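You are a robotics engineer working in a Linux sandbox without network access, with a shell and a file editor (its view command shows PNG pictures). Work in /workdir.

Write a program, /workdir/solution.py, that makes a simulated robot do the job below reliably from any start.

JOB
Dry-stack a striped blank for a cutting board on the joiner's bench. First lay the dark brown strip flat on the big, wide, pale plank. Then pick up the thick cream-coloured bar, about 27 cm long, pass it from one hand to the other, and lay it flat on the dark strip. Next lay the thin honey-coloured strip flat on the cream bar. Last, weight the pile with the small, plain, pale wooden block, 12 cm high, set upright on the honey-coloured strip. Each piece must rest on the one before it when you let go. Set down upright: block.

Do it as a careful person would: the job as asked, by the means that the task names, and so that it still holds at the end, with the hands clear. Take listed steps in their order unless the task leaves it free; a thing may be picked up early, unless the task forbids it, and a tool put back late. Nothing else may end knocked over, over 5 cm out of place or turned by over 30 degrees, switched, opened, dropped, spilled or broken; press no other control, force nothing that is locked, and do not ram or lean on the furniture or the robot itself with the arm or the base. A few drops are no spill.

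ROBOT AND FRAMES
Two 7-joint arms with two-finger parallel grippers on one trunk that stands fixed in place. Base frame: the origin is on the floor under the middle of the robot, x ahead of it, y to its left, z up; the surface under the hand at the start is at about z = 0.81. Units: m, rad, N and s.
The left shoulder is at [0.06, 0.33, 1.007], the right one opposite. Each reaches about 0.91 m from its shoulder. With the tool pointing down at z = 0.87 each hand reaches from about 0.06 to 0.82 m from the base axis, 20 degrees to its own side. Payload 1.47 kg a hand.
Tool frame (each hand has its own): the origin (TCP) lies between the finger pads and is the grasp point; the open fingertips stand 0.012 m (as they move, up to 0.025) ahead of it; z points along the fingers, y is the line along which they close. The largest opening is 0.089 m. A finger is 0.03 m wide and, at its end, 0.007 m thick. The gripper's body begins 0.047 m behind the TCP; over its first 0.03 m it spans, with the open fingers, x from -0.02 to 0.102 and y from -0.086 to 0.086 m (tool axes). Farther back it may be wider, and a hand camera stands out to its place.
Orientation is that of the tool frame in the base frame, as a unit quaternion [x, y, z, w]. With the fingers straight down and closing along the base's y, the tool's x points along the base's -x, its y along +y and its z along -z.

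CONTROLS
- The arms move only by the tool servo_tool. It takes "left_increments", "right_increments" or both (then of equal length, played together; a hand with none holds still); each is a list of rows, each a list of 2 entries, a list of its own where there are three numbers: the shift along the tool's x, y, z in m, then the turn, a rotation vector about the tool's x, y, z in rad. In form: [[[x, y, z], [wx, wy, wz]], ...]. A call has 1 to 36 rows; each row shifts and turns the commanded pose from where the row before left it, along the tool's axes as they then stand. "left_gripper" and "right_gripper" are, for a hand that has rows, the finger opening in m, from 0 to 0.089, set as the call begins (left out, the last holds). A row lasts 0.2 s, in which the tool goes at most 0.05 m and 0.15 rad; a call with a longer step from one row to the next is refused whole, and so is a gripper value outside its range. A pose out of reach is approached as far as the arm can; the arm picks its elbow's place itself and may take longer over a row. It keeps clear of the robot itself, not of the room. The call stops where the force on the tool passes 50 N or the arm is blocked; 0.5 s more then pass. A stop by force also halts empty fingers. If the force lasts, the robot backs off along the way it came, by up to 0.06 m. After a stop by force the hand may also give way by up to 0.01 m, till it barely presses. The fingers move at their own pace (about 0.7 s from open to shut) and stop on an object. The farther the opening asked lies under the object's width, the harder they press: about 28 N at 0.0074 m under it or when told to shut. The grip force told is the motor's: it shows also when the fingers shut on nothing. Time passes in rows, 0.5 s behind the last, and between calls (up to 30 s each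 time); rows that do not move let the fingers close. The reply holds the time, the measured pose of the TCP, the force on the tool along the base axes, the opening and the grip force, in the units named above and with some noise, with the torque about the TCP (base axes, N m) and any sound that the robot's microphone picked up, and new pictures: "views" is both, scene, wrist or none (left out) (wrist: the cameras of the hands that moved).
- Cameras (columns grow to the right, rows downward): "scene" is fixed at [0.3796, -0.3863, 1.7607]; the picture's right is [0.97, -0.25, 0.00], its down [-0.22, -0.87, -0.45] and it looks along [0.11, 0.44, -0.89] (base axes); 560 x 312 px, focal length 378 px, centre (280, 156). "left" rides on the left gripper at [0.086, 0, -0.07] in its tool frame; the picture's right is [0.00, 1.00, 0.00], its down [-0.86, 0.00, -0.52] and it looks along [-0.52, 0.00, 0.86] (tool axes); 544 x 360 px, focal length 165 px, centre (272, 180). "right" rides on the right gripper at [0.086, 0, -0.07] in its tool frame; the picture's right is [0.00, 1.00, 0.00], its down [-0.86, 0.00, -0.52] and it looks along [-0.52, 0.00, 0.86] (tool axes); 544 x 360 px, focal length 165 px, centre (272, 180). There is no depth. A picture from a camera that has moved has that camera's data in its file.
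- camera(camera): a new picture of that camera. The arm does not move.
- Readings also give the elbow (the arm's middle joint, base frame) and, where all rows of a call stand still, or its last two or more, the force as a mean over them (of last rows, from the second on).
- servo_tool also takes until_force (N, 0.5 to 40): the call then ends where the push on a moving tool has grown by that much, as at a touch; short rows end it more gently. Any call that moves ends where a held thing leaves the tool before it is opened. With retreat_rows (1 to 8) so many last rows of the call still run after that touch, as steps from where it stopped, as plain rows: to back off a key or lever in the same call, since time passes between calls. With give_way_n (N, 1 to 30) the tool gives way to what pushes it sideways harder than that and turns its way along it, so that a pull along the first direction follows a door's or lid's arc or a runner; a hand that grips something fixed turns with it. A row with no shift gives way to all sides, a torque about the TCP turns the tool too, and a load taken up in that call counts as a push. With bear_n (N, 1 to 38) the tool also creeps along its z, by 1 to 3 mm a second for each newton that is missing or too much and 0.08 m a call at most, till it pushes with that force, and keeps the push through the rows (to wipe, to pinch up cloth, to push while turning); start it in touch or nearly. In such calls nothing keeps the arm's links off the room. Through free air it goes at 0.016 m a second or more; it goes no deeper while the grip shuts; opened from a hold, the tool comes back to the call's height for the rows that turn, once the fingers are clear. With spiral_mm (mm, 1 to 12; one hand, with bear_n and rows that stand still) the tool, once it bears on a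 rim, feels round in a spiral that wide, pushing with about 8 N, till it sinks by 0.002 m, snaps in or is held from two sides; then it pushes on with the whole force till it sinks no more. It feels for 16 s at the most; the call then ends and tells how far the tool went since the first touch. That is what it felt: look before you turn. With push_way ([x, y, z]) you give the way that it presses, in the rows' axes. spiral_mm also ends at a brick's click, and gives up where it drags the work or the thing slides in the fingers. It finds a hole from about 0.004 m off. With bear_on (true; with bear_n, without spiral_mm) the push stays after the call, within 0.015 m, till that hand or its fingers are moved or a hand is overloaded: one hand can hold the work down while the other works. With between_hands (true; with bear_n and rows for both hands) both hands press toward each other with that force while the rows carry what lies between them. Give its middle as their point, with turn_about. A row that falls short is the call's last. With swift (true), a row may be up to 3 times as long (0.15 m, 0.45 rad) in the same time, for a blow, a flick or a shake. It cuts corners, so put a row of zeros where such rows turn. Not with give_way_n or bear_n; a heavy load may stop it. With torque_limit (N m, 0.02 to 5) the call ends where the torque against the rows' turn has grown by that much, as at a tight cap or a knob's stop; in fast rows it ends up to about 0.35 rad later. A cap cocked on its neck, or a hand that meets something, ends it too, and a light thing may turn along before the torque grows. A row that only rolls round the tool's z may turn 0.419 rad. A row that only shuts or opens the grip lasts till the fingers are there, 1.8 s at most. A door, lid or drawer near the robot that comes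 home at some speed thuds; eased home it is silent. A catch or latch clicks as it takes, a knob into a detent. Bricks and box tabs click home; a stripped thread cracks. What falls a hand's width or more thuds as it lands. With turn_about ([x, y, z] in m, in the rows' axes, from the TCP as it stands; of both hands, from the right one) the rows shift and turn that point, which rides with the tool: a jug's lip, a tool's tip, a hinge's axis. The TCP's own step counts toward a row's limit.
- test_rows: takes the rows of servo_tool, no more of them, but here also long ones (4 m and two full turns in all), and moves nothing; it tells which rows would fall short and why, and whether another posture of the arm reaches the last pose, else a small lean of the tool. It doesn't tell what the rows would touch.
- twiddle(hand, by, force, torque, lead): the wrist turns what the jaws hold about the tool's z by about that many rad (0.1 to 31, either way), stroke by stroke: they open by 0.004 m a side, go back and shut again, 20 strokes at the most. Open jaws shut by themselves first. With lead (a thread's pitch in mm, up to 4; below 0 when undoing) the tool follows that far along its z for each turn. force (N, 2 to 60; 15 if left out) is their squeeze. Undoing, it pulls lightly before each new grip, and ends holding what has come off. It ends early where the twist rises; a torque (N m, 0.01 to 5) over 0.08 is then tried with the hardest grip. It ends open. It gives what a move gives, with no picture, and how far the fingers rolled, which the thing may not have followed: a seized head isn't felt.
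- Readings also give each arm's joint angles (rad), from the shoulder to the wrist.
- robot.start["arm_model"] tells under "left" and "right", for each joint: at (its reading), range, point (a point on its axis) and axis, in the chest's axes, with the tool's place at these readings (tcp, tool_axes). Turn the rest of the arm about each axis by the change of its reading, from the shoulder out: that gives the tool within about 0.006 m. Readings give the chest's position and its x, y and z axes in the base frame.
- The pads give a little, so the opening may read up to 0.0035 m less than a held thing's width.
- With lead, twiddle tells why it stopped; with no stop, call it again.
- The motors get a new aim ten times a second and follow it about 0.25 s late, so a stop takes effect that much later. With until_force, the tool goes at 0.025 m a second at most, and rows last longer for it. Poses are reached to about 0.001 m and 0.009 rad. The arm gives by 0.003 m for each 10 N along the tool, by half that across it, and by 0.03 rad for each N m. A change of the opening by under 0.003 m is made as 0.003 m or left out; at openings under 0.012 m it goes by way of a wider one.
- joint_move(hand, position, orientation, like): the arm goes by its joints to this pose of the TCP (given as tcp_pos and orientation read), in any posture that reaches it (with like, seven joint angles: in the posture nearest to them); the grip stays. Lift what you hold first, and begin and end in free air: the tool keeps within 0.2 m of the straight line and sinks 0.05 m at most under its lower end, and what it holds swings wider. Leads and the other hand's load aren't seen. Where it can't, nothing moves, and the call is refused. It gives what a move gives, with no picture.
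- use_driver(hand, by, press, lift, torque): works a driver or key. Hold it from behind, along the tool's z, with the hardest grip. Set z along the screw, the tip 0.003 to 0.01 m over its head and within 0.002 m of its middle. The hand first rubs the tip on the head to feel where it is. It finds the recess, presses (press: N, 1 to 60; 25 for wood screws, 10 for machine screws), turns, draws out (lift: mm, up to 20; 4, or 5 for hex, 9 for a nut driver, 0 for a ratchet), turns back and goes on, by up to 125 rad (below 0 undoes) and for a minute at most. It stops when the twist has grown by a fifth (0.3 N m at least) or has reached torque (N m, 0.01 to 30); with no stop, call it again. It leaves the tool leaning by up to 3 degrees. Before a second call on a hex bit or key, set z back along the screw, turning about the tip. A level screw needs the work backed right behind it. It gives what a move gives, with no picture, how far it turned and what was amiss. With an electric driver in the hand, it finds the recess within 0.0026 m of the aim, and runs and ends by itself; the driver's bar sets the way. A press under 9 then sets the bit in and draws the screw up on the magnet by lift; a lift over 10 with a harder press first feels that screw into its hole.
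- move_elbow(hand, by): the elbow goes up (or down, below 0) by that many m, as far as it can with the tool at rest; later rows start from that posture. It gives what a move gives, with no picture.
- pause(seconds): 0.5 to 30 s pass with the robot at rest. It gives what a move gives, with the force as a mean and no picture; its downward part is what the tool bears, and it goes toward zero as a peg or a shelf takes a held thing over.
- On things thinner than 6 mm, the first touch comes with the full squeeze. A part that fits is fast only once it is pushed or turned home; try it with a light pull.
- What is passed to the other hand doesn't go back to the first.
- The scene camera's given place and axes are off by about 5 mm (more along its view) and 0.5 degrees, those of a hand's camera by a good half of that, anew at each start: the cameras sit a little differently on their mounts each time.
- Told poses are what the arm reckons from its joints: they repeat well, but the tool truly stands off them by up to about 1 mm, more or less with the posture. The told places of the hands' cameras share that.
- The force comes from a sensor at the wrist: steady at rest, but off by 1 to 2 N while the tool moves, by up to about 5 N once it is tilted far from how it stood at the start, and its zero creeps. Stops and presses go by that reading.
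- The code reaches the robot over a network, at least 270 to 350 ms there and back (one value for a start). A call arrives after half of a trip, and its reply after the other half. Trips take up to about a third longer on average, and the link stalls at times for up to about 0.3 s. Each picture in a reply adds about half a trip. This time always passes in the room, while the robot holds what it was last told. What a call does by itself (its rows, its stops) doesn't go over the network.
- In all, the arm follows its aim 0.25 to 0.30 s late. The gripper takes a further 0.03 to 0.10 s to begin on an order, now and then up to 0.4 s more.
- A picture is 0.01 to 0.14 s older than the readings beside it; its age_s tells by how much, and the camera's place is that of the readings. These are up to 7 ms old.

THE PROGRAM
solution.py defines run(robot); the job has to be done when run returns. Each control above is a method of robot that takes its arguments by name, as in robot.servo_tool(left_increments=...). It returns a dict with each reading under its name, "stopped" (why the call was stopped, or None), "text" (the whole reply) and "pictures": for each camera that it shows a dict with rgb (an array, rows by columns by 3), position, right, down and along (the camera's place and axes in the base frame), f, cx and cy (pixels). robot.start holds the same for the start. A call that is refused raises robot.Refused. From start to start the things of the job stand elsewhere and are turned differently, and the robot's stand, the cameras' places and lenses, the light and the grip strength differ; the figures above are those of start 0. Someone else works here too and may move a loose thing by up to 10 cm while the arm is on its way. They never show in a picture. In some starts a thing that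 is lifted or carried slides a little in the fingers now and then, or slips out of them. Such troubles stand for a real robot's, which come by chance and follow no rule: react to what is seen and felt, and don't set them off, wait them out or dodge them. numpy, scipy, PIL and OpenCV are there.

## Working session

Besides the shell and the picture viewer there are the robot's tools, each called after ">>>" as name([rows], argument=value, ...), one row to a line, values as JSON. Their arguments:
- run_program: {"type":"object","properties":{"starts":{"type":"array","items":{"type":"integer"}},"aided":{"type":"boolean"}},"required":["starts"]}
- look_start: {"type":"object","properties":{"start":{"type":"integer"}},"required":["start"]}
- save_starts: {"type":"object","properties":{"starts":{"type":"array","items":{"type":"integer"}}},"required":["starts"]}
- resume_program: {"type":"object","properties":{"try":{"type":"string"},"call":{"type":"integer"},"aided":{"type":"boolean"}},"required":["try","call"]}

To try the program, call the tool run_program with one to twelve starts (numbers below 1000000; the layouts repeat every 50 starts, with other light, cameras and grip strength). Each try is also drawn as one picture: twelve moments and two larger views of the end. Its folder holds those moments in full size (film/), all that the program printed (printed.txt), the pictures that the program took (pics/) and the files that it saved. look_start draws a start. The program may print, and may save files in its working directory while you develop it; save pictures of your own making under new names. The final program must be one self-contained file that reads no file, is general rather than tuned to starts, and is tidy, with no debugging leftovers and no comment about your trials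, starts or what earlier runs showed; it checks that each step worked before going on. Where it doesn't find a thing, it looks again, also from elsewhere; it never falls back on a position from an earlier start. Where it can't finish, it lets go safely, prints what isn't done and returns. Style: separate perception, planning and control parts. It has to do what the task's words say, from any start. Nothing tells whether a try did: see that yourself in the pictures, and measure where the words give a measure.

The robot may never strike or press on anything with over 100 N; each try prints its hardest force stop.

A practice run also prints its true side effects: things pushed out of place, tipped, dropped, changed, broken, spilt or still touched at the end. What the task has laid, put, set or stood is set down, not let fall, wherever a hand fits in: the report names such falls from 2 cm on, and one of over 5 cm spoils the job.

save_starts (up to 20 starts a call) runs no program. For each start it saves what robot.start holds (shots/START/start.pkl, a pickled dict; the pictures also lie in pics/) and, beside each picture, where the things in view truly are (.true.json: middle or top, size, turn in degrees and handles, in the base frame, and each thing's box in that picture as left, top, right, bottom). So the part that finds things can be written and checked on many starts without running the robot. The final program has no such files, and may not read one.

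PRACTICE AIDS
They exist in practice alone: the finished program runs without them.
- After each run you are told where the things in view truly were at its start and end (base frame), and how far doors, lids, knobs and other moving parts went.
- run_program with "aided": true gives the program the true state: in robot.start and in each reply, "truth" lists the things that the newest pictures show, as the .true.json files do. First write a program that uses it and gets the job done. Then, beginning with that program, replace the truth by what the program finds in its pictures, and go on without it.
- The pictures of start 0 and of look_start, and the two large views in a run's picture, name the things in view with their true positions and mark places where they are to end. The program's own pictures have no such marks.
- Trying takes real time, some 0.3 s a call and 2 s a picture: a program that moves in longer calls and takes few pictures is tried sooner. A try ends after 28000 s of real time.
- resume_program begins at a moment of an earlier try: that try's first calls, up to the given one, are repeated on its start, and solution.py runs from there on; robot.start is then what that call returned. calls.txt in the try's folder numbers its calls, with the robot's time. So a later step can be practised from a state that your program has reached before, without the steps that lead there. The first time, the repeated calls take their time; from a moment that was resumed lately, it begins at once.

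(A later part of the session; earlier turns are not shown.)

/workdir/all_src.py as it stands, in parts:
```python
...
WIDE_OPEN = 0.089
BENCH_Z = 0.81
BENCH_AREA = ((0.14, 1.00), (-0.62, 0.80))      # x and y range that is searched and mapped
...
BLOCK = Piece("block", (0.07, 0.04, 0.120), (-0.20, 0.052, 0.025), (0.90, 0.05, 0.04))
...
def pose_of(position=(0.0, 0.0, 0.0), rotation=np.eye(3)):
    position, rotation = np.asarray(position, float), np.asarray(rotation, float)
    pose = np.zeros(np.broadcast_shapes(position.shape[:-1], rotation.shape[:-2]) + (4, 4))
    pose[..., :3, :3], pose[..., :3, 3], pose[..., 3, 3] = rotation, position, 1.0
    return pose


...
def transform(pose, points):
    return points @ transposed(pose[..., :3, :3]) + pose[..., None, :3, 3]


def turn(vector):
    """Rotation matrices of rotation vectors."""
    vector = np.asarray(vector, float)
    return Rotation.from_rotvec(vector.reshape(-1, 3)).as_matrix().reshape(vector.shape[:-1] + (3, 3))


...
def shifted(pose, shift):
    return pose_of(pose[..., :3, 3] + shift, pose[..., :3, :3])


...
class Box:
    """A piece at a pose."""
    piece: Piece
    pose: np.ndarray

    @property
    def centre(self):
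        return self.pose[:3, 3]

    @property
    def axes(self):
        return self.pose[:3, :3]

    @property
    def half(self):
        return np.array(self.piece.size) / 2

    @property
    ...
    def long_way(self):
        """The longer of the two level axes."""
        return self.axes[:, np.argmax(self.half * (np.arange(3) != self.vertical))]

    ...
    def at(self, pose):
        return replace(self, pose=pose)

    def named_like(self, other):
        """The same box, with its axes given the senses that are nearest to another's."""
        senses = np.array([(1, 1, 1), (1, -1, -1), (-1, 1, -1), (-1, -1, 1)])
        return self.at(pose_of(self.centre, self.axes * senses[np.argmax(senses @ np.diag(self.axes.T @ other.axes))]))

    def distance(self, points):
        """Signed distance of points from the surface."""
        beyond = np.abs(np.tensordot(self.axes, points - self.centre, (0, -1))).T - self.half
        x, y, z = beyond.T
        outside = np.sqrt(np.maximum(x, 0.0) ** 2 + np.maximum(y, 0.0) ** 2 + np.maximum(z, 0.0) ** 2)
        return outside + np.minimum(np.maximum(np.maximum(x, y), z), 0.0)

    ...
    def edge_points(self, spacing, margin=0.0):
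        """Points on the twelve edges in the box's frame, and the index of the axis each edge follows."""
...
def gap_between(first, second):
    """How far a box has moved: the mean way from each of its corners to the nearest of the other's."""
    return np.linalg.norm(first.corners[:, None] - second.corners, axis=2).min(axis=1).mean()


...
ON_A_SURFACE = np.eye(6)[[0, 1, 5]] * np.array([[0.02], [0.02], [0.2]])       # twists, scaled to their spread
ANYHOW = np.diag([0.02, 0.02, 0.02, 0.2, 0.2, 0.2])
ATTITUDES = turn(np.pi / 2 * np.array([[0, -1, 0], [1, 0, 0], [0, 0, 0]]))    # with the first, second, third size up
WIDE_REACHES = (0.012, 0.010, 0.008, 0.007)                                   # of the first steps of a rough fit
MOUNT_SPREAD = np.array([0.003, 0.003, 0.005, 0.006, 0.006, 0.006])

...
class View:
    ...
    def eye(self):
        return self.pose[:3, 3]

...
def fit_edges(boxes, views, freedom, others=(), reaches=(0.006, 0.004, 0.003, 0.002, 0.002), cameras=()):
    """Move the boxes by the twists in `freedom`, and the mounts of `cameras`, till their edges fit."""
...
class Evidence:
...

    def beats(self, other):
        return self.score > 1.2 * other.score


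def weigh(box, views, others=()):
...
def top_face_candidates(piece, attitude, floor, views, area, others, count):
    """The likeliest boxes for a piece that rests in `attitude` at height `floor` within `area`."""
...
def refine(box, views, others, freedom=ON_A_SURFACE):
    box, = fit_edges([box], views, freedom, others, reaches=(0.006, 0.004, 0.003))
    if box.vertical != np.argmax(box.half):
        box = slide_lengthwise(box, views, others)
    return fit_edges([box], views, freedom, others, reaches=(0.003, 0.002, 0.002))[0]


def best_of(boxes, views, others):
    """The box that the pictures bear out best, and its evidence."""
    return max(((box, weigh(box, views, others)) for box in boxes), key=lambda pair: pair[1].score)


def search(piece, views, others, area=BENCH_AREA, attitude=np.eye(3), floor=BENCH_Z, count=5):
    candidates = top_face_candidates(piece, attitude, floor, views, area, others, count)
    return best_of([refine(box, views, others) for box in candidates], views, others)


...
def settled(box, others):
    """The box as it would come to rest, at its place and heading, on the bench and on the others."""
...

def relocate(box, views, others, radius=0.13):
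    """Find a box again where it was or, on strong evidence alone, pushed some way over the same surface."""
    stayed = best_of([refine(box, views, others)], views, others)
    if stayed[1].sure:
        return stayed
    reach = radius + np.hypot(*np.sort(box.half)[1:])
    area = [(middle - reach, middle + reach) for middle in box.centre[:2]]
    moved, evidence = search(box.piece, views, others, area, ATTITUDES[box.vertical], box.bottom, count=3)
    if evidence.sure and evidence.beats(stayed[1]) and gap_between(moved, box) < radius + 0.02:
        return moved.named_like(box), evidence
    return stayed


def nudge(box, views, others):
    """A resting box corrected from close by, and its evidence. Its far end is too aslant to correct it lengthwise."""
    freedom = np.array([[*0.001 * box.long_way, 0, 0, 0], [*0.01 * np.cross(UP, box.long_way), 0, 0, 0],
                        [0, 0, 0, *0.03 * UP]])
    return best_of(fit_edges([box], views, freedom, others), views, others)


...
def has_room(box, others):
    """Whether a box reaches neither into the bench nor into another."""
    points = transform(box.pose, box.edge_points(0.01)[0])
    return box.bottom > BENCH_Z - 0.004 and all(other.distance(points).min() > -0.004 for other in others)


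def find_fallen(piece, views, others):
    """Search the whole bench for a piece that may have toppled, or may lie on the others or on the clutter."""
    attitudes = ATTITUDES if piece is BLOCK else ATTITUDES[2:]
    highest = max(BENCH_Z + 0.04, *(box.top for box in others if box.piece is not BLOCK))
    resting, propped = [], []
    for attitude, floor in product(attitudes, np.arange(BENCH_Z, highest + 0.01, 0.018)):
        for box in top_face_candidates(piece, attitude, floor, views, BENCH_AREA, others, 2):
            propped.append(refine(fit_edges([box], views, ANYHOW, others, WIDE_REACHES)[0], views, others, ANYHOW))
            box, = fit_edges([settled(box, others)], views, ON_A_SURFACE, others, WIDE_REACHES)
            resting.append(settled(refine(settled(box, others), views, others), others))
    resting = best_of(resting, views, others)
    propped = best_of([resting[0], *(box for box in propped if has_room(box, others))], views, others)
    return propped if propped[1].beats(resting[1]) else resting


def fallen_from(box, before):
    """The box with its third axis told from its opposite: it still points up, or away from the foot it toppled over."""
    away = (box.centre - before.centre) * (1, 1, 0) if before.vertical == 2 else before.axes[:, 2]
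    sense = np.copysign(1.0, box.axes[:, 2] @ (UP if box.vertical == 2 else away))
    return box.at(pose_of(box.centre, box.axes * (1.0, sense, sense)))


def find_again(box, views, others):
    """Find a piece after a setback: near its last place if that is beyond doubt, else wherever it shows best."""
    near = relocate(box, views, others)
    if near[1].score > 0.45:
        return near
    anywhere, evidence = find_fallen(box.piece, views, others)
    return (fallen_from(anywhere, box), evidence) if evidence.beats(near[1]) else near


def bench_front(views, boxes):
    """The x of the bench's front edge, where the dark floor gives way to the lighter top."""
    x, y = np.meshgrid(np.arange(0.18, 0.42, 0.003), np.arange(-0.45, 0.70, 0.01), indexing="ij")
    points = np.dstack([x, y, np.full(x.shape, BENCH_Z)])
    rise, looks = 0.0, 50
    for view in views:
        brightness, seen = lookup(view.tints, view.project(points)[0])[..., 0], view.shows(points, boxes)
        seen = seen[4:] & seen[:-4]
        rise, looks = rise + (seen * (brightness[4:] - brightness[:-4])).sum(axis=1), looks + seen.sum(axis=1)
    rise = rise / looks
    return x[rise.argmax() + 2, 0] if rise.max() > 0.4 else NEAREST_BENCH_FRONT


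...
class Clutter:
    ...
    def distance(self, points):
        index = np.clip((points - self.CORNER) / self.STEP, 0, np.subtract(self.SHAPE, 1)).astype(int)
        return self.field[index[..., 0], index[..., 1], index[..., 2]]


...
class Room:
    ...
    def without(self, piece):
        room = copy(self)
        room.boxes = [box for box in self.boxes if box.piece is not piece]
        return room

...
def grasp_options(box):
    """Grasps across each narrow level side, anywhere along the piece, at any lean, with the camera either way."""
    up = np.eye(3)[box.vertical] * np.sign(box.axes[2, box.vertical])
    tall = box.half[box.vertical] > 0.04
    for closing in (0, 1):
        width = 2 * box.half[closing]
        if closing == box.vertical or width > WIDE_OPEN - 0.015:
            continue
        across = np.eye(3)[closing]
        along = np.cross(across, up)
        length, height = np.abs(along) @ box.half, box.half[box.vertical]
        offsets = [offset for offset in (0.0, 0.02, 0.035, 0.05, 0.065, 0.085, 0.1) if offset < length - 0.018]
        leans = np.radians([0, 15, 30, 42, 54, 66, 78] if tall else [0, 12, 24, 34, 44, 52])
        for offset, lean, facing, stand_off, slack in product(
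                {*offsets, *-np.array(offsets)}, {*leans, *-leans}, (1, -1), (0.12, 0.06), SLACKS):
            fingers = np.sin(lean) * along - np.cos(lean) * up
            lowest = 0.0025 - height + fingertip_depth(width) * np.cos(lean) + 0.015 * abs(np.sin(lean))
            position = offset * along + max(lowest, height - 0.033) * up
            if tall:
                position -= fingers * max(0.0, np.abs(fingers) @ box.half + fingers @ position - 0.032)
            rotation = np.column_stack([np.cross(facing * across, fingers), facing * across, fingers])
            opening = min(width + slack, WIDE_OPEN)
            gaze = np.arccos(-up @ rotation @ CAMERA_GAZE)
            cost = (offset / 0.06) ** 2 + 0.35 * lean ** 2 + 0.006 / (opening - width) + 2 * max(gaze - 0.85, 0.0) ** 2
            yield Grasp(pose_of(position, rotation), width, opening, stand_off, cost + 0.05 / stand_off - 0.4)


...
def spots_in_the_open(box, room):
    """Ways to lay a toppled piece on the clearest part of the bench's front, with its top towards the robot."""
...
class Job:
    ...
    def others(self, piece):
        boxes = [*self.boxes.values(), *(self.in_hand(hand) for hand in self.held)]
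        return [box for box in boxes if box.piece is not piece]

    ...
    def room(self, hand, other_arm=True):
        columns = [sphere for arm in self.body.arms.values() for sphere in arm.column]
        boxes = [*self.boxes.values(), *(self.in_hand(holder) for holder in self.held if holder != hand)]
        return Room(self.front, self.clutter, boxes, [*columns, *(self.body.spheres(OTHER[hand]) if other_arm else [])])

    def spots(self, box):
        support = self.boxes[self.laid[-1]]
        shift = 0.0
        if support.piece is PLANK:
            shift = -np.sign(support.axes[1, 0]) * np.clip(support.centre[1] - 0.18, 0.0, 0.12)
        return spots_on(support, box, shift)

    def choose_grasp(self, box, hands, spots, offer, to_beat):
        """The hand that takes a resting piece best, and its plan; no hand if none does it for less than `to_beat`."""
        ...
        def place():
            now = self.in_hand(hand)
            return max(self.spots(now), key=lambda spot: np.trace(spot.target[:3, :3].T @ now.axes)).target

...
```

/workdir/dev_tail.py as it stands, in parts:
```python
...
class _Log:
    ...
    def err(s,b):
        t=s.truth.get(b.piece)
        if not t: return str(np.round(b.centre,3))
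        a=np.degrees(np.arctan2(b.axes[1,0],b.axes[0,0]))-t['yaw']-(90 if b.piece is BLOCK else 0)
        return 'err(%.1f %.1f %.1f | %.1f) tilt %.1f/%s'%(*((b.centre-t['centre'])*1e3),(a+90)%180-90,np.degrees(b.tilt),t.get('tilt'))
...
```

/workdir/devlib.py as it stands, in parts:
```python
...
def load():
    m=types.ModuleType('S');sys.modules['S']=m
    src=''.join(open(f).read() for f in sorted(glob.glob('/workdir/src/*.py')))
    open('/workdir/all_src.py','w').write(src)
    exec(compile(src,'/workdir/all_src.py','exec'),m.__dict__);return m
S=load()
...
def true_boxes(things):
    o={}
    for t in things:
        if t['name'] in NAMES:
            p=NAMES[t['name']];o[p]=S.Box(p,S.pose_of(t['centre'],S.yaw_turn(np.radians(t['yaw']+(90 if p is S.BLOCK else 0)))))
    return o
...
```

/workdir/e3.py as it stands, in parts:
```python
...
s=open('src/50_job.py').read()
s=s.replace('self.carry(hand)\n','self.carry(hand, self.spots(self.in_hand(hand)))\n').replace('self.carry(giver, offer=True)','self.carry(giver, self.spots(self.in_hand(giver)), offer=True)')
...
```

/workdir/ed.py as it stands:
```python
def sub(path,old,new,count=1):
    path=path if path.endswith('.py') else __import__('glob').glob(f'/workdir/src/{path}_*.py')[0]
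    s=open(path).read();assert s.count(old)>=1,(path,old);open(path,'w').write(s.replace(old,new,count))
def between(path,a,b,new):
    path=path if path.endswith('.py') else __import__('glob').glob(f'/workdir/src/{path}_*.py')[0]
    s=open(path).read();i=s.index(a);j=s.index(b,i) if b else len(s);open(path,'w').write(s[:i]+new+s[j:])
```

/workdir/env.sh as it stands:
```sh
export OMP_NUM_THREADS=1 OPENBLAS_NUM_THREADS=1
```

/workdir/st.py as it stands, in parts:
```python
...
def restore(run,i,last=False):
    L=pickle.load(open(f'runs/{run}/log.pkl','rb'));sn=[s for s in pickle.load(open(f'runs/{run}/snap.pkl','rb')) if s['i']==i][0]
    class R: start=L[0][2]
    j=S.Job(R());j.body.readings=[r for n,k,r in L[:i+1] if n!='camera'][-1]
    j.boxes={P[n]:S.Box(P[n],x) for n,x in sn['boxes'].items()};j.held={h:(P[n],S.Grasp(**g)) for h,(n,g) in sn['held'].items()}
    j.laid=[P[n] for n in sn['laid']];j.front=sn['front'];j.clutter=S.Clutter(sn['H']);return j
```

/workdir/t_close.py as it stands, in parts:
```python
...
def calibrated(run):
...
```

```bash
cd /workdir && . ./env.sh && cp -r src v/src_ctx6 && python3 - <<'E'
from ed import *
between('25','def find_fallen(','def fallen_from(','''def find_fallen(piece, views, others, area):
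    """Search an area for a piece that may have toppled, and may lie or lean on the others or on the clutter."""
    attitudes = ATTITUDES if piece is BLOCK else ATTITUDES[2:]
    highest = max(BENCH_Z + 0.04, *(box.top for box in others if box.piece is not BLOCK))
    resting, propped = [], []
    for attitude, floor in product(attitudes, np.arange(BENCH_Z, highest + 0.01, 0.018)):
        for box in top_face_candidates(piece, attitude, floor, views, area, others, 2):
            leans = LEANS @ np.delete(box.axes.T, box.vertical, axis=0)
            propped += [fit_edges([box.at(pose)], views, ANYHOW, others, WIDE_REACHES)[0]
                        for pose in pose_of(box.centre, turn(leans) @ box.axes)]
            box, = fit_edges([settled(box, others)], views, ON_A_SURFACE, others, WIDE_REACHES)
            resting.append(settled(refine(settled(box, others), views, others), others))
    propped.sort(key=lambda box: -weigh(box, views, others).score)
    propped = [refine(box, views, others, ANYHOW) for box in propped[:8]]
    resting = best_of(resting, views, others)
    propped = best_of([resting[0], *(box for box in propped if has_room(box, others))], views, others)
    return propped if propped[1].beats(resting[1]) else resting


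''')
between('25','def find_again(','def bench_front(','''def find_again(box, views, others):
    """Find a piece after a setback: at its last place, else fallen near that, else on the best evidence anywhere."""
    best = relocate(box, views, others)
    if not best[1].certain:
        fallen, evidence = find_fallen(box.piece, views, others, area_round(box, FALL_REACH))
        if evidence.sure and evidence.beats(best[1]):
            best = fallen_from(fallen, box), evidence
    if not best[1].sure:
        fallen, evidence = find_fallen(box.piece, views, others, BENCH_AREA)
        if evidence.certain:
            best = fallen_from(fallen, box), evidence
    return best


''')
between('25','def relocate(','def nudge(','''def area_round(box, radius):
    """The x and y range that holds the box wherever it lies within `radius` of its place."""
    reach = radius + np.hypot(*np.sort(box.half)[1:])
    return [(middle - reach, middle + reach) for middle in box.centre[:2]]


def relocate(box, views, others):
    """Find a box again where it was or, on strong evidence alone, pushed some way over the same surface."""
    stayed = best_of([refine(box, views, others)], views, others)
    if stayed[1].sure:
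        return stayed
    moved, evidence = search(box.piece, views, others, area_round(box, PUSH_REACH), ATTITUDES[box.vertical], box.bottom, 3)
    if evidence.sure and evidence.beats(stayed[1]) and gap_between(moved, box) < PUSH_REACH + 0.02:
        return moved.named_like(box), evidence
    return stayed


''')
sub('20','''MOUNT_SPREAD =''','''LEANS = 0.5 * np.array([(0, 0), (1, 0), (-1, 0), (0, 1), (0, -1)])            # about a box's two level axes
PUSH_REACH, FALL_REACH = 0.13, 0.2                                            # how far a piece gets by mishap
MOUNT_SPREAD =''')
sub('20','''    def beats(self''','''    @property
    def certain(self):
        return self.score > 0.42

    def beats(self''')
E
cat > t_fall.py <<'E'
"""find_fallen after setbacks in logged runs: RUN:call:PIECE ..."""
from t_close import *
import time,re
ev=lambda e:'e%.2f t%.2f s%.2f=%.2f'%(e.edges,e.tint,e.seen,e.score)
rng=np.random.default_rng(1)
for a in sys.argv[1:]:
    run,last,name=a.split(':');last=int(last);L,V,cams=calibrated(run)
    idx=[k for k in sorted(V) if k<=last][-12:];vs=[V[k]() for k in idx];tb={}
    for k in sorted(V):
        if k<=last: tb.update(true_boxes(L[k][2].get('truth') or []))
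    p=getattr(S,name);oth=[x for x in tb.values() if x.piece is not p];t=time.time()
    guess=tb[p].at(S.shifted(tb[p].pose,np.append(rng.uniform(-.08,.08,2),0)))
    b,e=S.find_fallen(p,vs,oth,S.area_round(guess,S.FALL_REACH));print(a,err(b,tb[p]),'dz %.1f tilt %.1f lean %.1f'%((b.centre-tb[p].centre)[2]*1e3,np.degrees(b.tilt),np.degrees(np.arccos(min(1,abs(b.axes[2,b.vertical]))))),ev(e),'%.0fs'%(time.time()-t),flush=True)
E
(python3 t_fall.py 014_start17:215:BLOCK 014_start17:249:BLOCK 014_start1:96:BAR 014_start12:208:BLOCK > v/o1.txt 2>&1 &  python3 t_fall.py 014_start13:250:BLOCK 014_start15:207:BLOCK 013_start7:183:OAK 013_start11:420:BLOCK > v/o2.txt 2>&1; wait); cat v/o1.txt v/o2.txt
```

```text
014_start17:215:BLOCK (  0.1  -0.6 90.0) dz -0.0 tilt 89.8 lean 31.9 e0.47 t0.94 s1.00=0.47 64s
014_start17:249:BLOCK ( -0.0  -0.6 -90.0) dz -0.0 tilt 89.8 lean 32.1 e0.47 t0.95 s1.00=0.47 50s
014_start1:96:BAR (  0.1  -0.8 -0.1) dz -0.0 tilt 8.5 lean 8.5 e0.48 t0.96 s1.00=0.48 16s
014_start12:208:BLOCK (  0.4  -0.8 -88.8) dz 0.0 tilt 90.0 lean 0.0 e0.50 t0.96 s1.00=0.50 57s
014_start13:250:BLOCK (  4.1   2.3  0.8) dz 0.0 tilt 90.0 lean 0.0 e0.42 t0.85 s1.00=0.42 60s
014_start15:207:BLOCK ( -0.8  -0.4 27.4) dz 0.0 tilt 90.0 lean 0.0 e0.44 t0.96 s1.00=0.44 57s
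013_start7:183:OAK ( -0.4  -0.5  0.6) dz 0.0 tilt 0.0 lean 0.0 e0.50 t0.63 s0.70=0.47 17s
013_start11:420:BLOCK ( -0.4  -0.4  0.4) dz -0.0 tilt 0.0 lean 0.0 e0.49 t0.94 s1.00=0.49 57s
```

```bash
cd /workdir && cat st.py t_topple.py sim.py dry.sh
```

```text
"""A Job restored from a snapshot of a run."""
from devlib import *
P={p.name:p for p in S.PILE}
def restore(run,i,last=False):
    L=pickle.load(open(f'runs/{run}/log.pkl','rb'));sn=[s for s in pickle.load(open(f'runs/{run}/snap.pkl','rb')) if s['i']==i][0]
    class R: start=L[0][2]
    j=S.Job(R());j.body.readings=[r for n,k,r in L[:i+1] if n!='camera'][-1]
    j.boxes={P[n]:S.Box(P[n],x) for n,x in sn['boxes'].items()};j.held={h:(P[n],S.Grasp(**g)) for h,(n,g) in sn['held'].items()}
    j.laid=[P[n] for n in sn['laid']];j.front=sn['front'];j.clutter=S.Clutter(sn['H']);return j
"""Planning for a toppled block at random places, with the pile standing."""
from st import *
import time
seed=int(sys.argv[1]);rng=np.random.default_rng(seed)
runs=['012_start0','012_start2','012_start26','012_start38','011_start10','011_start14','011_start25','011_start30']
def state(run):
    sn=[s for s in pickle.load(open(f'runs/{run}/snap.pkl','rb')) if s['fn']=='plan_pick' and len(s['laid'])==4][0]
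    return restore(run,sn['i'])
for n in range(int(sys.argv[2])):
    run=runs[rng.integers(8)];j=state(run);b0=j.boxes[S.BLOCK];oth=j.others(S.BLOCK);top=j.boxes[S.OAK]
    while True:
        u=rng.uniform(0,1);c=b0.centre*(1-u)+(top.centre+(.08,0,0))*u+rng.normal(size=3)*.05;c[2]=.95
        att=rng.choice(2,p=(.25,.75));b=S.settled(S.Box(S.BLOCK,S.pose_of(c,S.yaw_turn(rng.uniform(0,6.3))@S.ATTITUDES[att])),oth)
        pts=S.transform(b.pose,b.edge_points(.01)[0])
        if j.clutter.distance(pts).min()>0.005 and pts[:,0].max()<j.front+.6 and abs(b.axes[2]).max()>.9: break
    j.boxes[S.BLOCK]=b;t=time.time();h,p=j.choose_grasp(b,S.HANDS,j.spots(b),False,10) if len(sys.argv)<4 else (None,None)
    if len(sys.argv)>3 and abs(np.arctan2(*b.axes[1::-1,2]))>1.2: continue
    if h is None:
        sp=S.spots_in_the_open(b,j.room('left').without(S.BLOCK));h,p=j.choose_grasp(b,S.HANDS,sp,False,10)
        print('   turn',h,'%.1f'%p.cost,sp[0].target[:3,3].round(2),'then',[(lambda r:(r[0],round(r[1].cost,1)))((j.boxes.__setitem__(S.BLOCK,b.at(s.target)),j.choose_grasp(b.at(s.target),S.HANDS,j.spots(b),False,10))[1]) for s in (sp[n%2*3],)])
    g=p.grasp;f=g and b.pose@g.pose
    print(seed,n,run,'att',att,(b.centre-(j.front,0,0)).round(3),'yaw %.0f'%(np.degrees(np.arctan2(*b.axes[1::-1,2]))%360),'tilt %.0f'%np.degrees(np.arccos(abs(b.axes[2]).max())),h,'%.1f'%p.cost,g and 'w%.0f off%.0f lean%.0f'%(g.width*1e3,g.pose[2,3]*1e3,np.degrees(np.arccos(-f[2,2]))),'%.0fs'%(time.time()-t),flush=True)
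"""Kinematic dry run of the job with true boxes instead of perception."""
from devlib import *
import json,time,os
def things_of(n):
    T={}
    for f in glob.glob(f'shots/{n}/pics/*.true.json'):
        for t in json.load(open(f))['things']: T[t['name']]=t
    return T
def model_clutter(n):
    f=f'runs/005_start{n}/clutter.pkl'
    if os.path.exists(f):
        H=pickle.load(open(f,'rb'));return np.where(H>1.1,0,H)
    for f in sorted(glob.glob(f'runs/*_start{n}/snap.pkl')):
        sn=pickle.load(open(f,'rb'))
        if sn: return sn[0]['H']
    T=things_of(n);c=S.Clutter.cells()[:,:,0,:2];H=np.zeros(c.shape[:2])
    m=np.array(T['joiner mallet']['centre'][:2]) if 'joiner mallet' in T else np.array([.48,-.4])
    def put(ctr,size,yaw,top):
        l=np.abs((c-ctr)@S.yaw_turn(np.radians(yaw))[:2,:2]);H[(l<np.array(size)/2+.004).all(-1)]=top
    put(m,(.26,.03),0,.86);put(m+(.09,0),(.08,.085),0,.94);put(m+(.08,-.074),(.08,.05),0,.94)
    put(m+(.176,.696),(.161,.085),-75,.94);put(m+(.136,.891),(.09,.09),0,.94);put(m+(.296,.106),(.25,.13),-94,.88)
    return H
VERBOSE=int(os.environ.get('V',0))
def clear(room,sp):
    p,r=sp[...,:3],sp[...,3];x,z=p[...,0],p[...,2]
    D={'rack':np.hypot(np.maximum(room.rack-x,0),np.maximum(S.RACK_Z-z,0)),'clut':room.clutter.distance(p),'wall':room.wall-x,'own':room.robot_distance(p)}
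    for b in room.boxes: D[b.piece.name[:5]]=b.distance(p)
    o=[]
    for k,d in D.items():
        d=d-r;lim=np.where(r<.009,-.001,.006) if k not in('clut','wall','rack') else .008
        if (d<lim).any(): i=np.unravel_index(np.argmin(np.where(d<lim,d,9)),d.shape);n=i[-1];o.append('%s %.0f(%s)'%(k,d[i]*1e3,'arm%d'%n if n<11 else 'blade' if n<29 else 'link%d'%((n-29)%5) if n<39 else 'mid%d'%(n-39) if n<46 else 'load'))
    return ' '.join(o)
class Fake:
    class Refused(Exception): pass
    def __init__(s,n):
        s.start=pickle.load(open(f'shots/{n}/start.pkl','rb'));s.st=dict(s.start);s.arms={h:S.Arm(h,s.start) for h in S.HANDS};s.rows=0;s.calls=0
        T=things_of(n);s.front=T['long pine plank']['centre'][0]-.48 if 'long pine plank' in T else .29 if n in(18,32) else .34
    def pause(s,seconds): return s.st
    def joint_move(s,hand,position,orientation,like):
        q=np.array(like)[None];A=s.arms[hand];goal=S.pose_of(position,Rotation.from_quat(orientation).as_matrix())
        for P in S.straight_paths(A.tool_pose(q),goal[None],12)[0]: q,e=A.follow(q,P[None])
        s.st={**s.st,hand+'_joint angles':q[0],hand+'_tcp_pos':np.array(position),hand+'_orientation':orientation};return s.st
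    def servo_tool(s,until_force=None,**k):
        st=dict(s.st);st['stopped']=None;s.calls+=1
        for h in S.HANDS:
            q=np.array(st[h+'_joint angles'])[None];P=s.arms[h].tool_pose(q)[0]
            rows=k.get(h+'_increments',[]);assert len(rows)<=36;SP=[]
            for a,w in rows:
                assert np.linalg.norm(a)<=.05 and np.linalg.norm(w)<=.15
                P=P@S.pose_of(a,S.turn(w));q,e=s.arms[h].follow(q,P[None]);s.rows+=1
                if VERBOSE and s.job.boxes:
                    loc=S.hand_spheres(k.get(h+'_gripper',st[h+'_opening']) if len(rows)>1 else st[h+'_opening'])
                    if h in s.job.held: p,g=s.job.held[h];loc=np.vstack([loc,S.placed_spheres(S.inverse(g.pose),np.pad(S.Box(p,np.eye(4)).edge_points(.02)[0],((0,0),(0,1))))])
                    SP.append(np.vstack([s.arms[h].spheres(q[0]),S.placed_spheres(P,loc)]))
                if until_force and s.job.held.get(h):
                    p,g=s.job.held[h];b=S.Box(p,P@S.inverse(g.pose))
                    if b.bottom<S.settled(b,s.job.others(p)).bottom: st['stopped']='touch';break
            P=s.arms[h].tool_pose(q)[0]
            if len(SP)>1 and clear(s.job.room(h),np.array(SP)): print('   ',h[0],len(s.job.laid),len(rows),P[:3,3].round(3),q[0].round(1),clear(s.job.room(h),np.array(SP)))
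            st[h+'_joint angles']=q[0];st[h+'_tcp_pos']=P[:3,3];st[h+'_orientation']=Rotation.from_matrix(P[:3,:3]).as_quat()
            if h+'_gripper' in k:
                g=k[h+'_gripper'];st[h+'_opening']=g+S.SQUEEZE if g<st[h+'_opening']-0.02 and len(rows)==1 else g
        s.st=st;return st
def describe(g,box):
    f=(box.pose@g.pose);lean=np.degrees(np.arccos(min(1,-f[2,2])));off=g.pose[0,3]
    return 'w%.0f+%.0f off%+.0f lean%.0f hd%.0f cam%s'%(g.width*1e3,(g.opening-g.width)*1e3,off*1e3,lean,np.degrees(np.arctan2(f[1,2],f[0,2])) if lean>1 else np.degrees(np.arctan2(f[1,0],f[0,0])),'T' if f[2,0]>.01 else 'U' if f[2,0]<-.01 else '-')
class Dry(S.Job):
    def look(s,*h): return []
    def sight(s,p,v,f=None): return S.Evidence(1,1,1)
    def check_grip(s,h,v): pass
    def take_stock(s):
        if s.boxes: raise SystemError
        [s.tour(h,S.SURVEY,np.zeros(3)) for h in S.HANDS];s.boxes=s.tb;s.clutter=S.Clutter(s.H);s.front=s.body.robot.front
S.relocate=lambda b,v,o:(b,S.Evidence(1,1,1));S.nudge=lambda b,v,o:(b,S.Evidence(1,1,1) if sys._getframe(1).f_code.co_name=='track' or not os.environ.get('LOOK') else S.Evidence(.2,1,1));S.weigh=lambda *a:S.Evidence(1,1,1)
OUT=[]
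pp=S.plan_pick
def plan_pick(start,hand,room,later,box,spots,*a,**k):
    t0=time.time();p=pp(start,hand,room,later,box,spots,*a,**k)
    OUT.append((box.piece.name,hand,p.cost,p.grasp and describe(p.grasp,box),time.time()-t0));return p
S.plan_pick=plan_pick
pu=S.plan_put;PUT=[];TOUR=[]
def plan_put(*a,**k):
    p=pu(*a,**k);PUT.append(round(p.cost,1));return p
S.plan_put=plan_put
pt=S.plan_travel
def plan_travel(*a):
    p=pt(*a)
    if sys._getframe(2).f_code.co_name=='check_pile' or p.cost>3: TOUR.append(round(p.cost,1))
    return p
S.plan_travel=plan_travel
def dry(n,mod=None):
    f=Fake(n);j=f.job=Dry(f);j.tb=true_boxes(things_of(n).values());j.H=model_clutter(n);OUT.clear();PUT.clear();TOUR.clear();t0=time.time()
    if len(j.tb)<5: print(n,'missing');return
    if mod: mod(j)
    S.print=lambda *a: None if 'is laid' in a[0] else print('   ',*a)
    try: j.run()
    except SystemError: pass
    best={}
    for i,(nm,h,c,d,t) in enumerate(OUT):
        key=nm+('2' if nm=='cream bar' and i>3 else '')
        if d and (key not in best or c<best[key][0]): best[key]=(c,h,d)
    print(n,'%.0fs'%(time.time()-t0),'|'.join('%s %.1f %s'%(h[0],c,d) for c,h,d in best.values()),'|put',*PUT,'|tour',*TOUR,flush=True)
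    return j
if __name__=='__main__':
    for n in map(int,sys.argv[1:]): j=dry(n)
    if len(sys.argv)==2 and not VERBOSE: print(*OUT,sep='\n');print(j.body.robot.rows,j.body.robot.calls,[j.body.joints(h).round(2) for h in S.HANDS])
. ./env.sh; n=$#; h=$(( (n+1)/2 )); A=$(echo "$@" | cut -d' ' -f1-$h); B=$(echo "$@" | cut -d' ' -f$((h+1))-)
python3 sim.py $A > s1.txt 2>&1 &  python3 sim.py $B > s2.txt 2>&1; wait; cat s1.txt s2.txt
```

```bash
cd /workdir && . ./env.sh && cat > t_lean.py <<'E'
"""Planning for a block that leans on the pile."""
from st import *
import time
seed=int(sys.argv[1]);rng=np.random.default_rng(seed)
runs=['012_start0','012_start2','012_start26','012_start38','011_start10','011_start14','011_start25','011_start30']
def state(run):
    sn=[s for s in pickle.load(open(f'runs/{run}/snap.pkl','rb')) if s['fn']=='plan_pick' and len(s['laid'])==4][0]
    return restore(run,sn['i'])
def leaning(j,kind,ang,along,flip):
    top=j.boxes[S.OAK];oth=j.others(S.BLOCK);a=top.long_way*np.sign(top.long_way[1]);out=np.cross(a,S.UP)   # out: +x side
    # rises towards the pile
    rise=-out*np.cos(ang)+S.UP*np.sin(ang);nrm=out*np.sin(ang)+S.UP*np.cos(ang)
    R=np.column_stack([rise,nrm,np.cross(rise,nrm)]) if kind=='roll' else np.column_stack([np.cross(nrm,rise),nrm,rise])
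    if flip: R=R*(1,-1,-1)
    b=S.Box(S.BLOCK,S.pose_of(top.centre+along*a+out*.2,R))
    for d in np.arange(.2,0,-.001):
        c=top.centre+along*a+out*d;b=b.at(S.pose_of(c,R));pts=lambda b:S.transform(b.pose,b.edge_points(.003)[0])
        low=pts(b);low=low[low[:,2]<b.bottom+.001];pl=j.boxes[S.PLANK]
        fl=pl.top if (pl.distance(low*(1,1,0)+(0,0,pl.centre[2]))<0).any() else S.BENCH_Z
        b=b.at(S.shifted(b.pose,(fl-b.bottom)*S.UP))
        if min(min(o.distance(pts(b)).min(),b.distance(S.transform(o.pose,o.edge_points(.003)[0])).min()) for o in oth if o.piece is not S.PLANK)<0: return b
for n in range(int(sys.argv[2])):
    run=runs[rng.integers(8)];j=state(run);kind=rng.choice(['roll','pitch']);ang=np.radians(rng.uniform(28,62))
    b=leaning(j,kind,ang,rng.uniform(-.1,.1),rng.integers(2))
    j.boxes[S.BLOCK]=b;t=time.time();h,p=j.choose_grasp(b,S.HANDS,j.spots(b),False,10)
    if h is None:
        sp=S.spots_in_the_open(b,j.room('left').without(S.BLOCK));h,p=j.choose_grasp(b,S.HANDS,sp,False,10);print('   turn',h,'%.1f'%p.cost)
        if h is None: h,p=j.choose_grasp(b,S.HANDS,j.spots(b),False,25)
    g=p.grasp;f=g and b.pose@g.pose
    print(seed,n,run,kind,'%.0f'%np.degrees(ang),'up %.1f'%b.axes[2,2],(b.centre-(j.front,0,0)).round(3),h,'%.1f'%p.cost,g and 'w%.0f+%.0f off%.0f lean%.0f'%(g.width*1e3,(g.opening-g.width)*1e3,g.pose[2,3]*1e3,np.degrees(np.arccos(-f[2,2]))),'%.0fs'%(time.time()-t),flush=True)
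E
(python3 t_lean.py 1 8 > v/o1.txt 2>&1 &  python3 t_lean.py 2 8 > v/o2.txt 2>&1; wait); cat v/o1.txt v/o2.txt
```

```text
   turn left 1.2
1 0 012_start38 pitch 60 up -0.9 [0.218 0.112 0.892] left 1.2 w40+34 off-36 lean33 3s
   turn None 10.0
1 1 011_start30 roll 42 up -0.0 [0.246 0.233 0.868] left 18.8 w70+8 off0 lean52 46s
   turn None 10.0
1 2 012_start26 roll 47 up 0.0 [0.183 0.082 0.869] None 25.0 None 2s
1 3 011_start25 pitch 39 up -0.6 [0.176 0.248 0.863] left 5.3 w70+19 off-20 lean63 26s
   turn None 10.0
1 4 012_start0 roll 43 up 0.0 [0.207 0.106 0.869] None 25.0 None 1s
1 5 012_start38 pitch 37 up 0.6 [0.248 0.236 0.862] left 1.8 w70+19 off0 lean3 3s
   turn None 10.0
1 6 012_start0 roll 44 up -0.0 [0.208 0.275 0.869] None 25.0 None 2s
   turn None 10.0
1 7 011_start30 roll 46 up 0.0 [0.244 0.123 0.869] None 25.0 None 2s
   turn None 10.0
2 0 011_start25 roll 38 up 0.0 [0.164 0.253 0.867] left 9.9 w70+8 off-20 lean49 7s
   turn None 10.0
2 1 012_start0 roll 53 up -0.0 [0.2   0.116 0.87 ] None 25.0 None 2s
   turn None 10.0
2 2 011_start30 roll 37 up -0.0 [0.246 0.199 0.867] left 10.4 w70+8 off-20 lean55 8s
   turn None 10.0
2 3 011_start10 roll 43 up -0.0 [0.146 0.234 0.868] left 16.5 w70+8 off0 lean52 6s
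   turn None 10.0
2 4 011_start30 roll 50 up 0.0 [0.243 0.261 0.87 ] None 25.0 None 2s
   turn right 6.5
2 5 011_start14 roll 34 up 0.0 [0.244 0.145 0.866] right 6.5 w70+13 off0 lean47 16s
   turn left 1.3
2 6 011_start10 pitch 58 up -0.9 [0.123 0.256 0.892] left 1.3 w40+34 off-36 lean35 3s
   turn left 1.9
2 7 012_start26 pitch 44 up -0.7 [0.171 0.215 0.886] left 1.9 w70+19 off-20 lean8 3s
```

```bash
cd /workdir && . ./env.sh && python3 - <<'E'
from ed import *
sub('30','''        length, height = np.abs(along) @ box.half, box.half[box.vertical]
''','''        length, height = np.abs(along) @ box.half, box.half[box.vertical]
        slope = abs(box.axes[2, closing] / box.axes[2, box.vertical])       # of a piece that leans sideways
''')
sub('30','''            position = offset * along + max(lowest, height - 0.033) * up
''','''            position = offset * along + max(lowest + slope * (slack / 2 + 0.007), height - 0.033) * up
''')
E
(python3 t_lean.py 1 8 > v/o1.txt 2>&1 &  python3 t_lean.py 2 8 > v/o2.txt 2>&1; wait); cat v/o1.txt v/o2.txt
```

```text
   turn left 1.2
1 0 012_start38 pitch 60 up -0.9 [0.218 0.112 0.892] left 1.2 w40+34 off-36 lean33 3s
1 1 011_start30 roll 42 up -0.0 [0.246 0.233 0.868] left 3.7 w70+13 off-35 lean63 7s
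   turn None 10.0
1 2 012_start26 roll 47 up 0.0 [0.183 0.082 0.869] None 25.0 None 1s
1 3 011_start25 pitch 39 up -0.6 [0.176 0.248 0.863] left 5.3 w70+19 off-20 lean63 26s
1 4 012_start0 roll 43 up 0.0 [0.207 0.106 0.869] left 2.7 w70+19 off0 lean63 6s
1 5 012_start38 pitch 37 up 0.6 [0.248 0.236 0.862] left 1.8 w70+19 off0 lean3 3s
1 6 012_start0 roll 44 up -0.0 [0.208 0.275 0.869] left 3.8 w70+19 off-35 lean64 5s
   turn None 10.0
1 7 011_start30 roll 46 up 0.0 [0.244 0.123 0.869] None 25.0 None 2s
2 0 011_start25 roll 38 up 0.0 [0.164 0.253 0.867] left 1.9 w70+19 off20 lean61 2s
   turn None 10.0
2 1 012_start0 roll 53 up -0.0 [0.2   0.116 0.87 ] None 25.0 None 2s
2 2 011_start30 roll 37 up -0.0 [0.246 0.199 0.867] left 2.7 w70+19 off-20 lean61 4s
2 3 011_start10 roll 43 up -0.0 [0.146 0.234 0.868] left 2.9 w70+19 off0 lean63 2s
   turn None 10.0
2 4 011_start30 roll 50 up 0.0 [0.243 0.261 0.87 ] None 25.0 None 2s
2 5 011_start14 roll 34 up 0.0 [0.244 0.145 0.866] left 2.9 w70+19 off0 lean59 2s
   turn left 1.3
2 6 011_start10 pitch 58 up -0.9 [0.123 0.256 0.892] left 1.3 w40+34 off-36 lean35 2s
   turn left 1.9
2 7 012_start26 pitch 44 up -0.7 [0.171 0.215 0.886] left 1.9 w70+19 off-20 lean8 2s
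```

```bash
cd /workdir && . ./env.sh && python3 - <<'E'
from ed import *
between('30','''    up = np.eye(3)[box.vertical] * np.sign(box.axes[2, box.vertical])
    tall''','''        offsets = [''','''    for vertical, closing in product(np.flatnonzero(np.abs(box.axes[2]) > 0.5), (0, 1)):
        width, height = 2 * box.half[closing], box.half[vertical]
        if closing == vertical or width > WIDE_OPEN - 0.015:
            continue
        up, across = np.eye(3)[vertical] * np.sign(box.axes[2, vertical]), np.eye(3)[closing]
        along = np.cross(across, up)
        length, tall = np.abs(along) @ box.half, height > 0.04
        slope = abs(box.axes[2, closing] / box.axes[2, vertical])       # of a piece that leans sideways
''')
E
sed -n '/^def grasp_options/,/^def spots_on/p' src/30_planning.py
(python3 t_lean.py 1 8 > v/o1.txt 2>&1 &  python3 t_lean.py 2 8 > v/o2.txt 2>&1; wait); cat v/o1.txt v/o2.txt
```

```text
def grasp_options(box):
    """Grasps across each narrow level side, anywhere along the piece, at any lean, with the camera either way."""
    for vertical, closing in product(np.flatnonzero(np.abs(box.axes[2]) > 0.5), (0, 1)):
        width, height = 2 * box.half[closing], box.half[vertical]
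        if closing == vertical or width > WIDE_OPEN - 0.015:
            continue
        up, across = np.eye(3)[vertical] * np.sign(box.axes[2, vertical]), np.eye(3)[closing]
        along = np.cross(across, up)
        length, tall = np.abs(along) @ box.half, height > 0.04
        slope = abs(box.axes[2, closing] / box.axes[2, vertical])       # of a piece that leans sideways
        offsets = [offset for offset in (0.0, 0.02, 0.035, 0.05, 0.065, 0.085, 0.1) if offset < length - 0.018]
        leans = np.radians([0, 15, 30, 42, 54, 66, 78] if tall else [0, 12, 24, 34, 44, 52])
        for offset, lean, facing, stand_off, slack in product(
                {*offsets, *-np.array(offsets)}, {*leans, *-leans}, (1, -1), (0.12, 0.06), SLACKS):
            fingers = np.sin(lean) * along - np.cos(lean) * up
            lowest = 0.0025 - height + fingertip_depth(width) * np.cos(lean) + 0.015 * abs(np.sin(lean))
            position = offset * along + max(lowest + slope * (slack / 2 + 0.007), height - 0.033) * up
            if tall:
                position -= fingers * max(0.0, np.abs(fingers) @ box.half + fingers @ position - 0.032)
            rotation = np.column_stack([np.cross(facing * across, fingers), facing * across, fingers])
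            opening = min(width + slack, WIDE_OPEN)
            gaze = np.arccos(-up @ rotation @ CAMERA_GAZE)
            cost = (offset / 0.06) ** 2 + 0.35 * lean ** 2 + 0.006 / (opening - width) + 2 * max(gaze - 0.85, 0.0) ** 2
            yield Grasp(pose_of(position, rotation), width, opening, stand_off, cost + 0.05 / stand_off - 0.4)


def spots_on(support, box, shift=0.0):
   turn left 1.2
1 0 012_start38 pitch 60 up -0.9 [0.218 0.112 0.892] left 1.2 w40+34 off-36 lean33 2s
1 1 011_start30 roll 42 up -0.0 [0.246 0.233 0.868] left 3.7 w70+13 off-35 lean63 8s
1 2 012_start26 roll 47 up 0.0 [0.183 0.082 0.869] right 1.6 w70+19 off-0 lean65 4s
1 3 011_start25 pitch 39 up -0.6 [0.176 0.248 0.863] left 5.3 w70+19 off-20 lean63 28s
1 4 012_start0 roll 43 up 0.0 [0.207 0.106 0.869] left 2.7 w70+19 off0 lean63 7s
1 5 012_start38 pitch 37 up 0.6 [0.248 0.236 0.862] left 1.8 w70+19 off0 lean3 4s
1 6 012_start0 roll 44 up -0.0 [0.208 0.275 0.869] left 3.8 w70+19 off-35 lean64 5s
1 7 011_start30 roll 46 up 0.0 [0.244 0.123 0.869] right 2.0 w70+19 off-0 lean65 2s
2 0 011_start25 roll 38 up 0.0 [0.164 0.253 0.867] left 1.9 w70+19 off20 lean61 3s
2 1 012_start0 roll 53 up -0.0 [0.2   0.116 0.87 ] right 1.9 w70+19 off-0 lean68 3s
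2 2 011_start30 roll 37 up -0.0 [0.246 0.199 0.867] left 2.7 w70+19 off-20 lean61 5s
2 3 011_start10 roll 43 up -0.0 [0.146 0.234 0.868] left 2.9 w70+19 off0 lean63 3s
2 4 011_start30 roll 50 up 0.0 [0.243 0.261 0.87 ] right 2.1 w70+19 off-0 lean66 9s
2 5 011_start14 roll 34 up 0.0 [0.244 0.145 0.866] left 2.9 w70+19 off0 lean59 3s
2 6 011_start10 pitch 58 up -0.9 [0.123 0.256 0.892] left 5.2 w70+19 off-20 lean70 35s
   turn left 1.8
2 7 012_start26 pitch 44 up -0.7 [0.171 0.215 0.886] left 1.8 w70+19 off-33 lean16 3s
```

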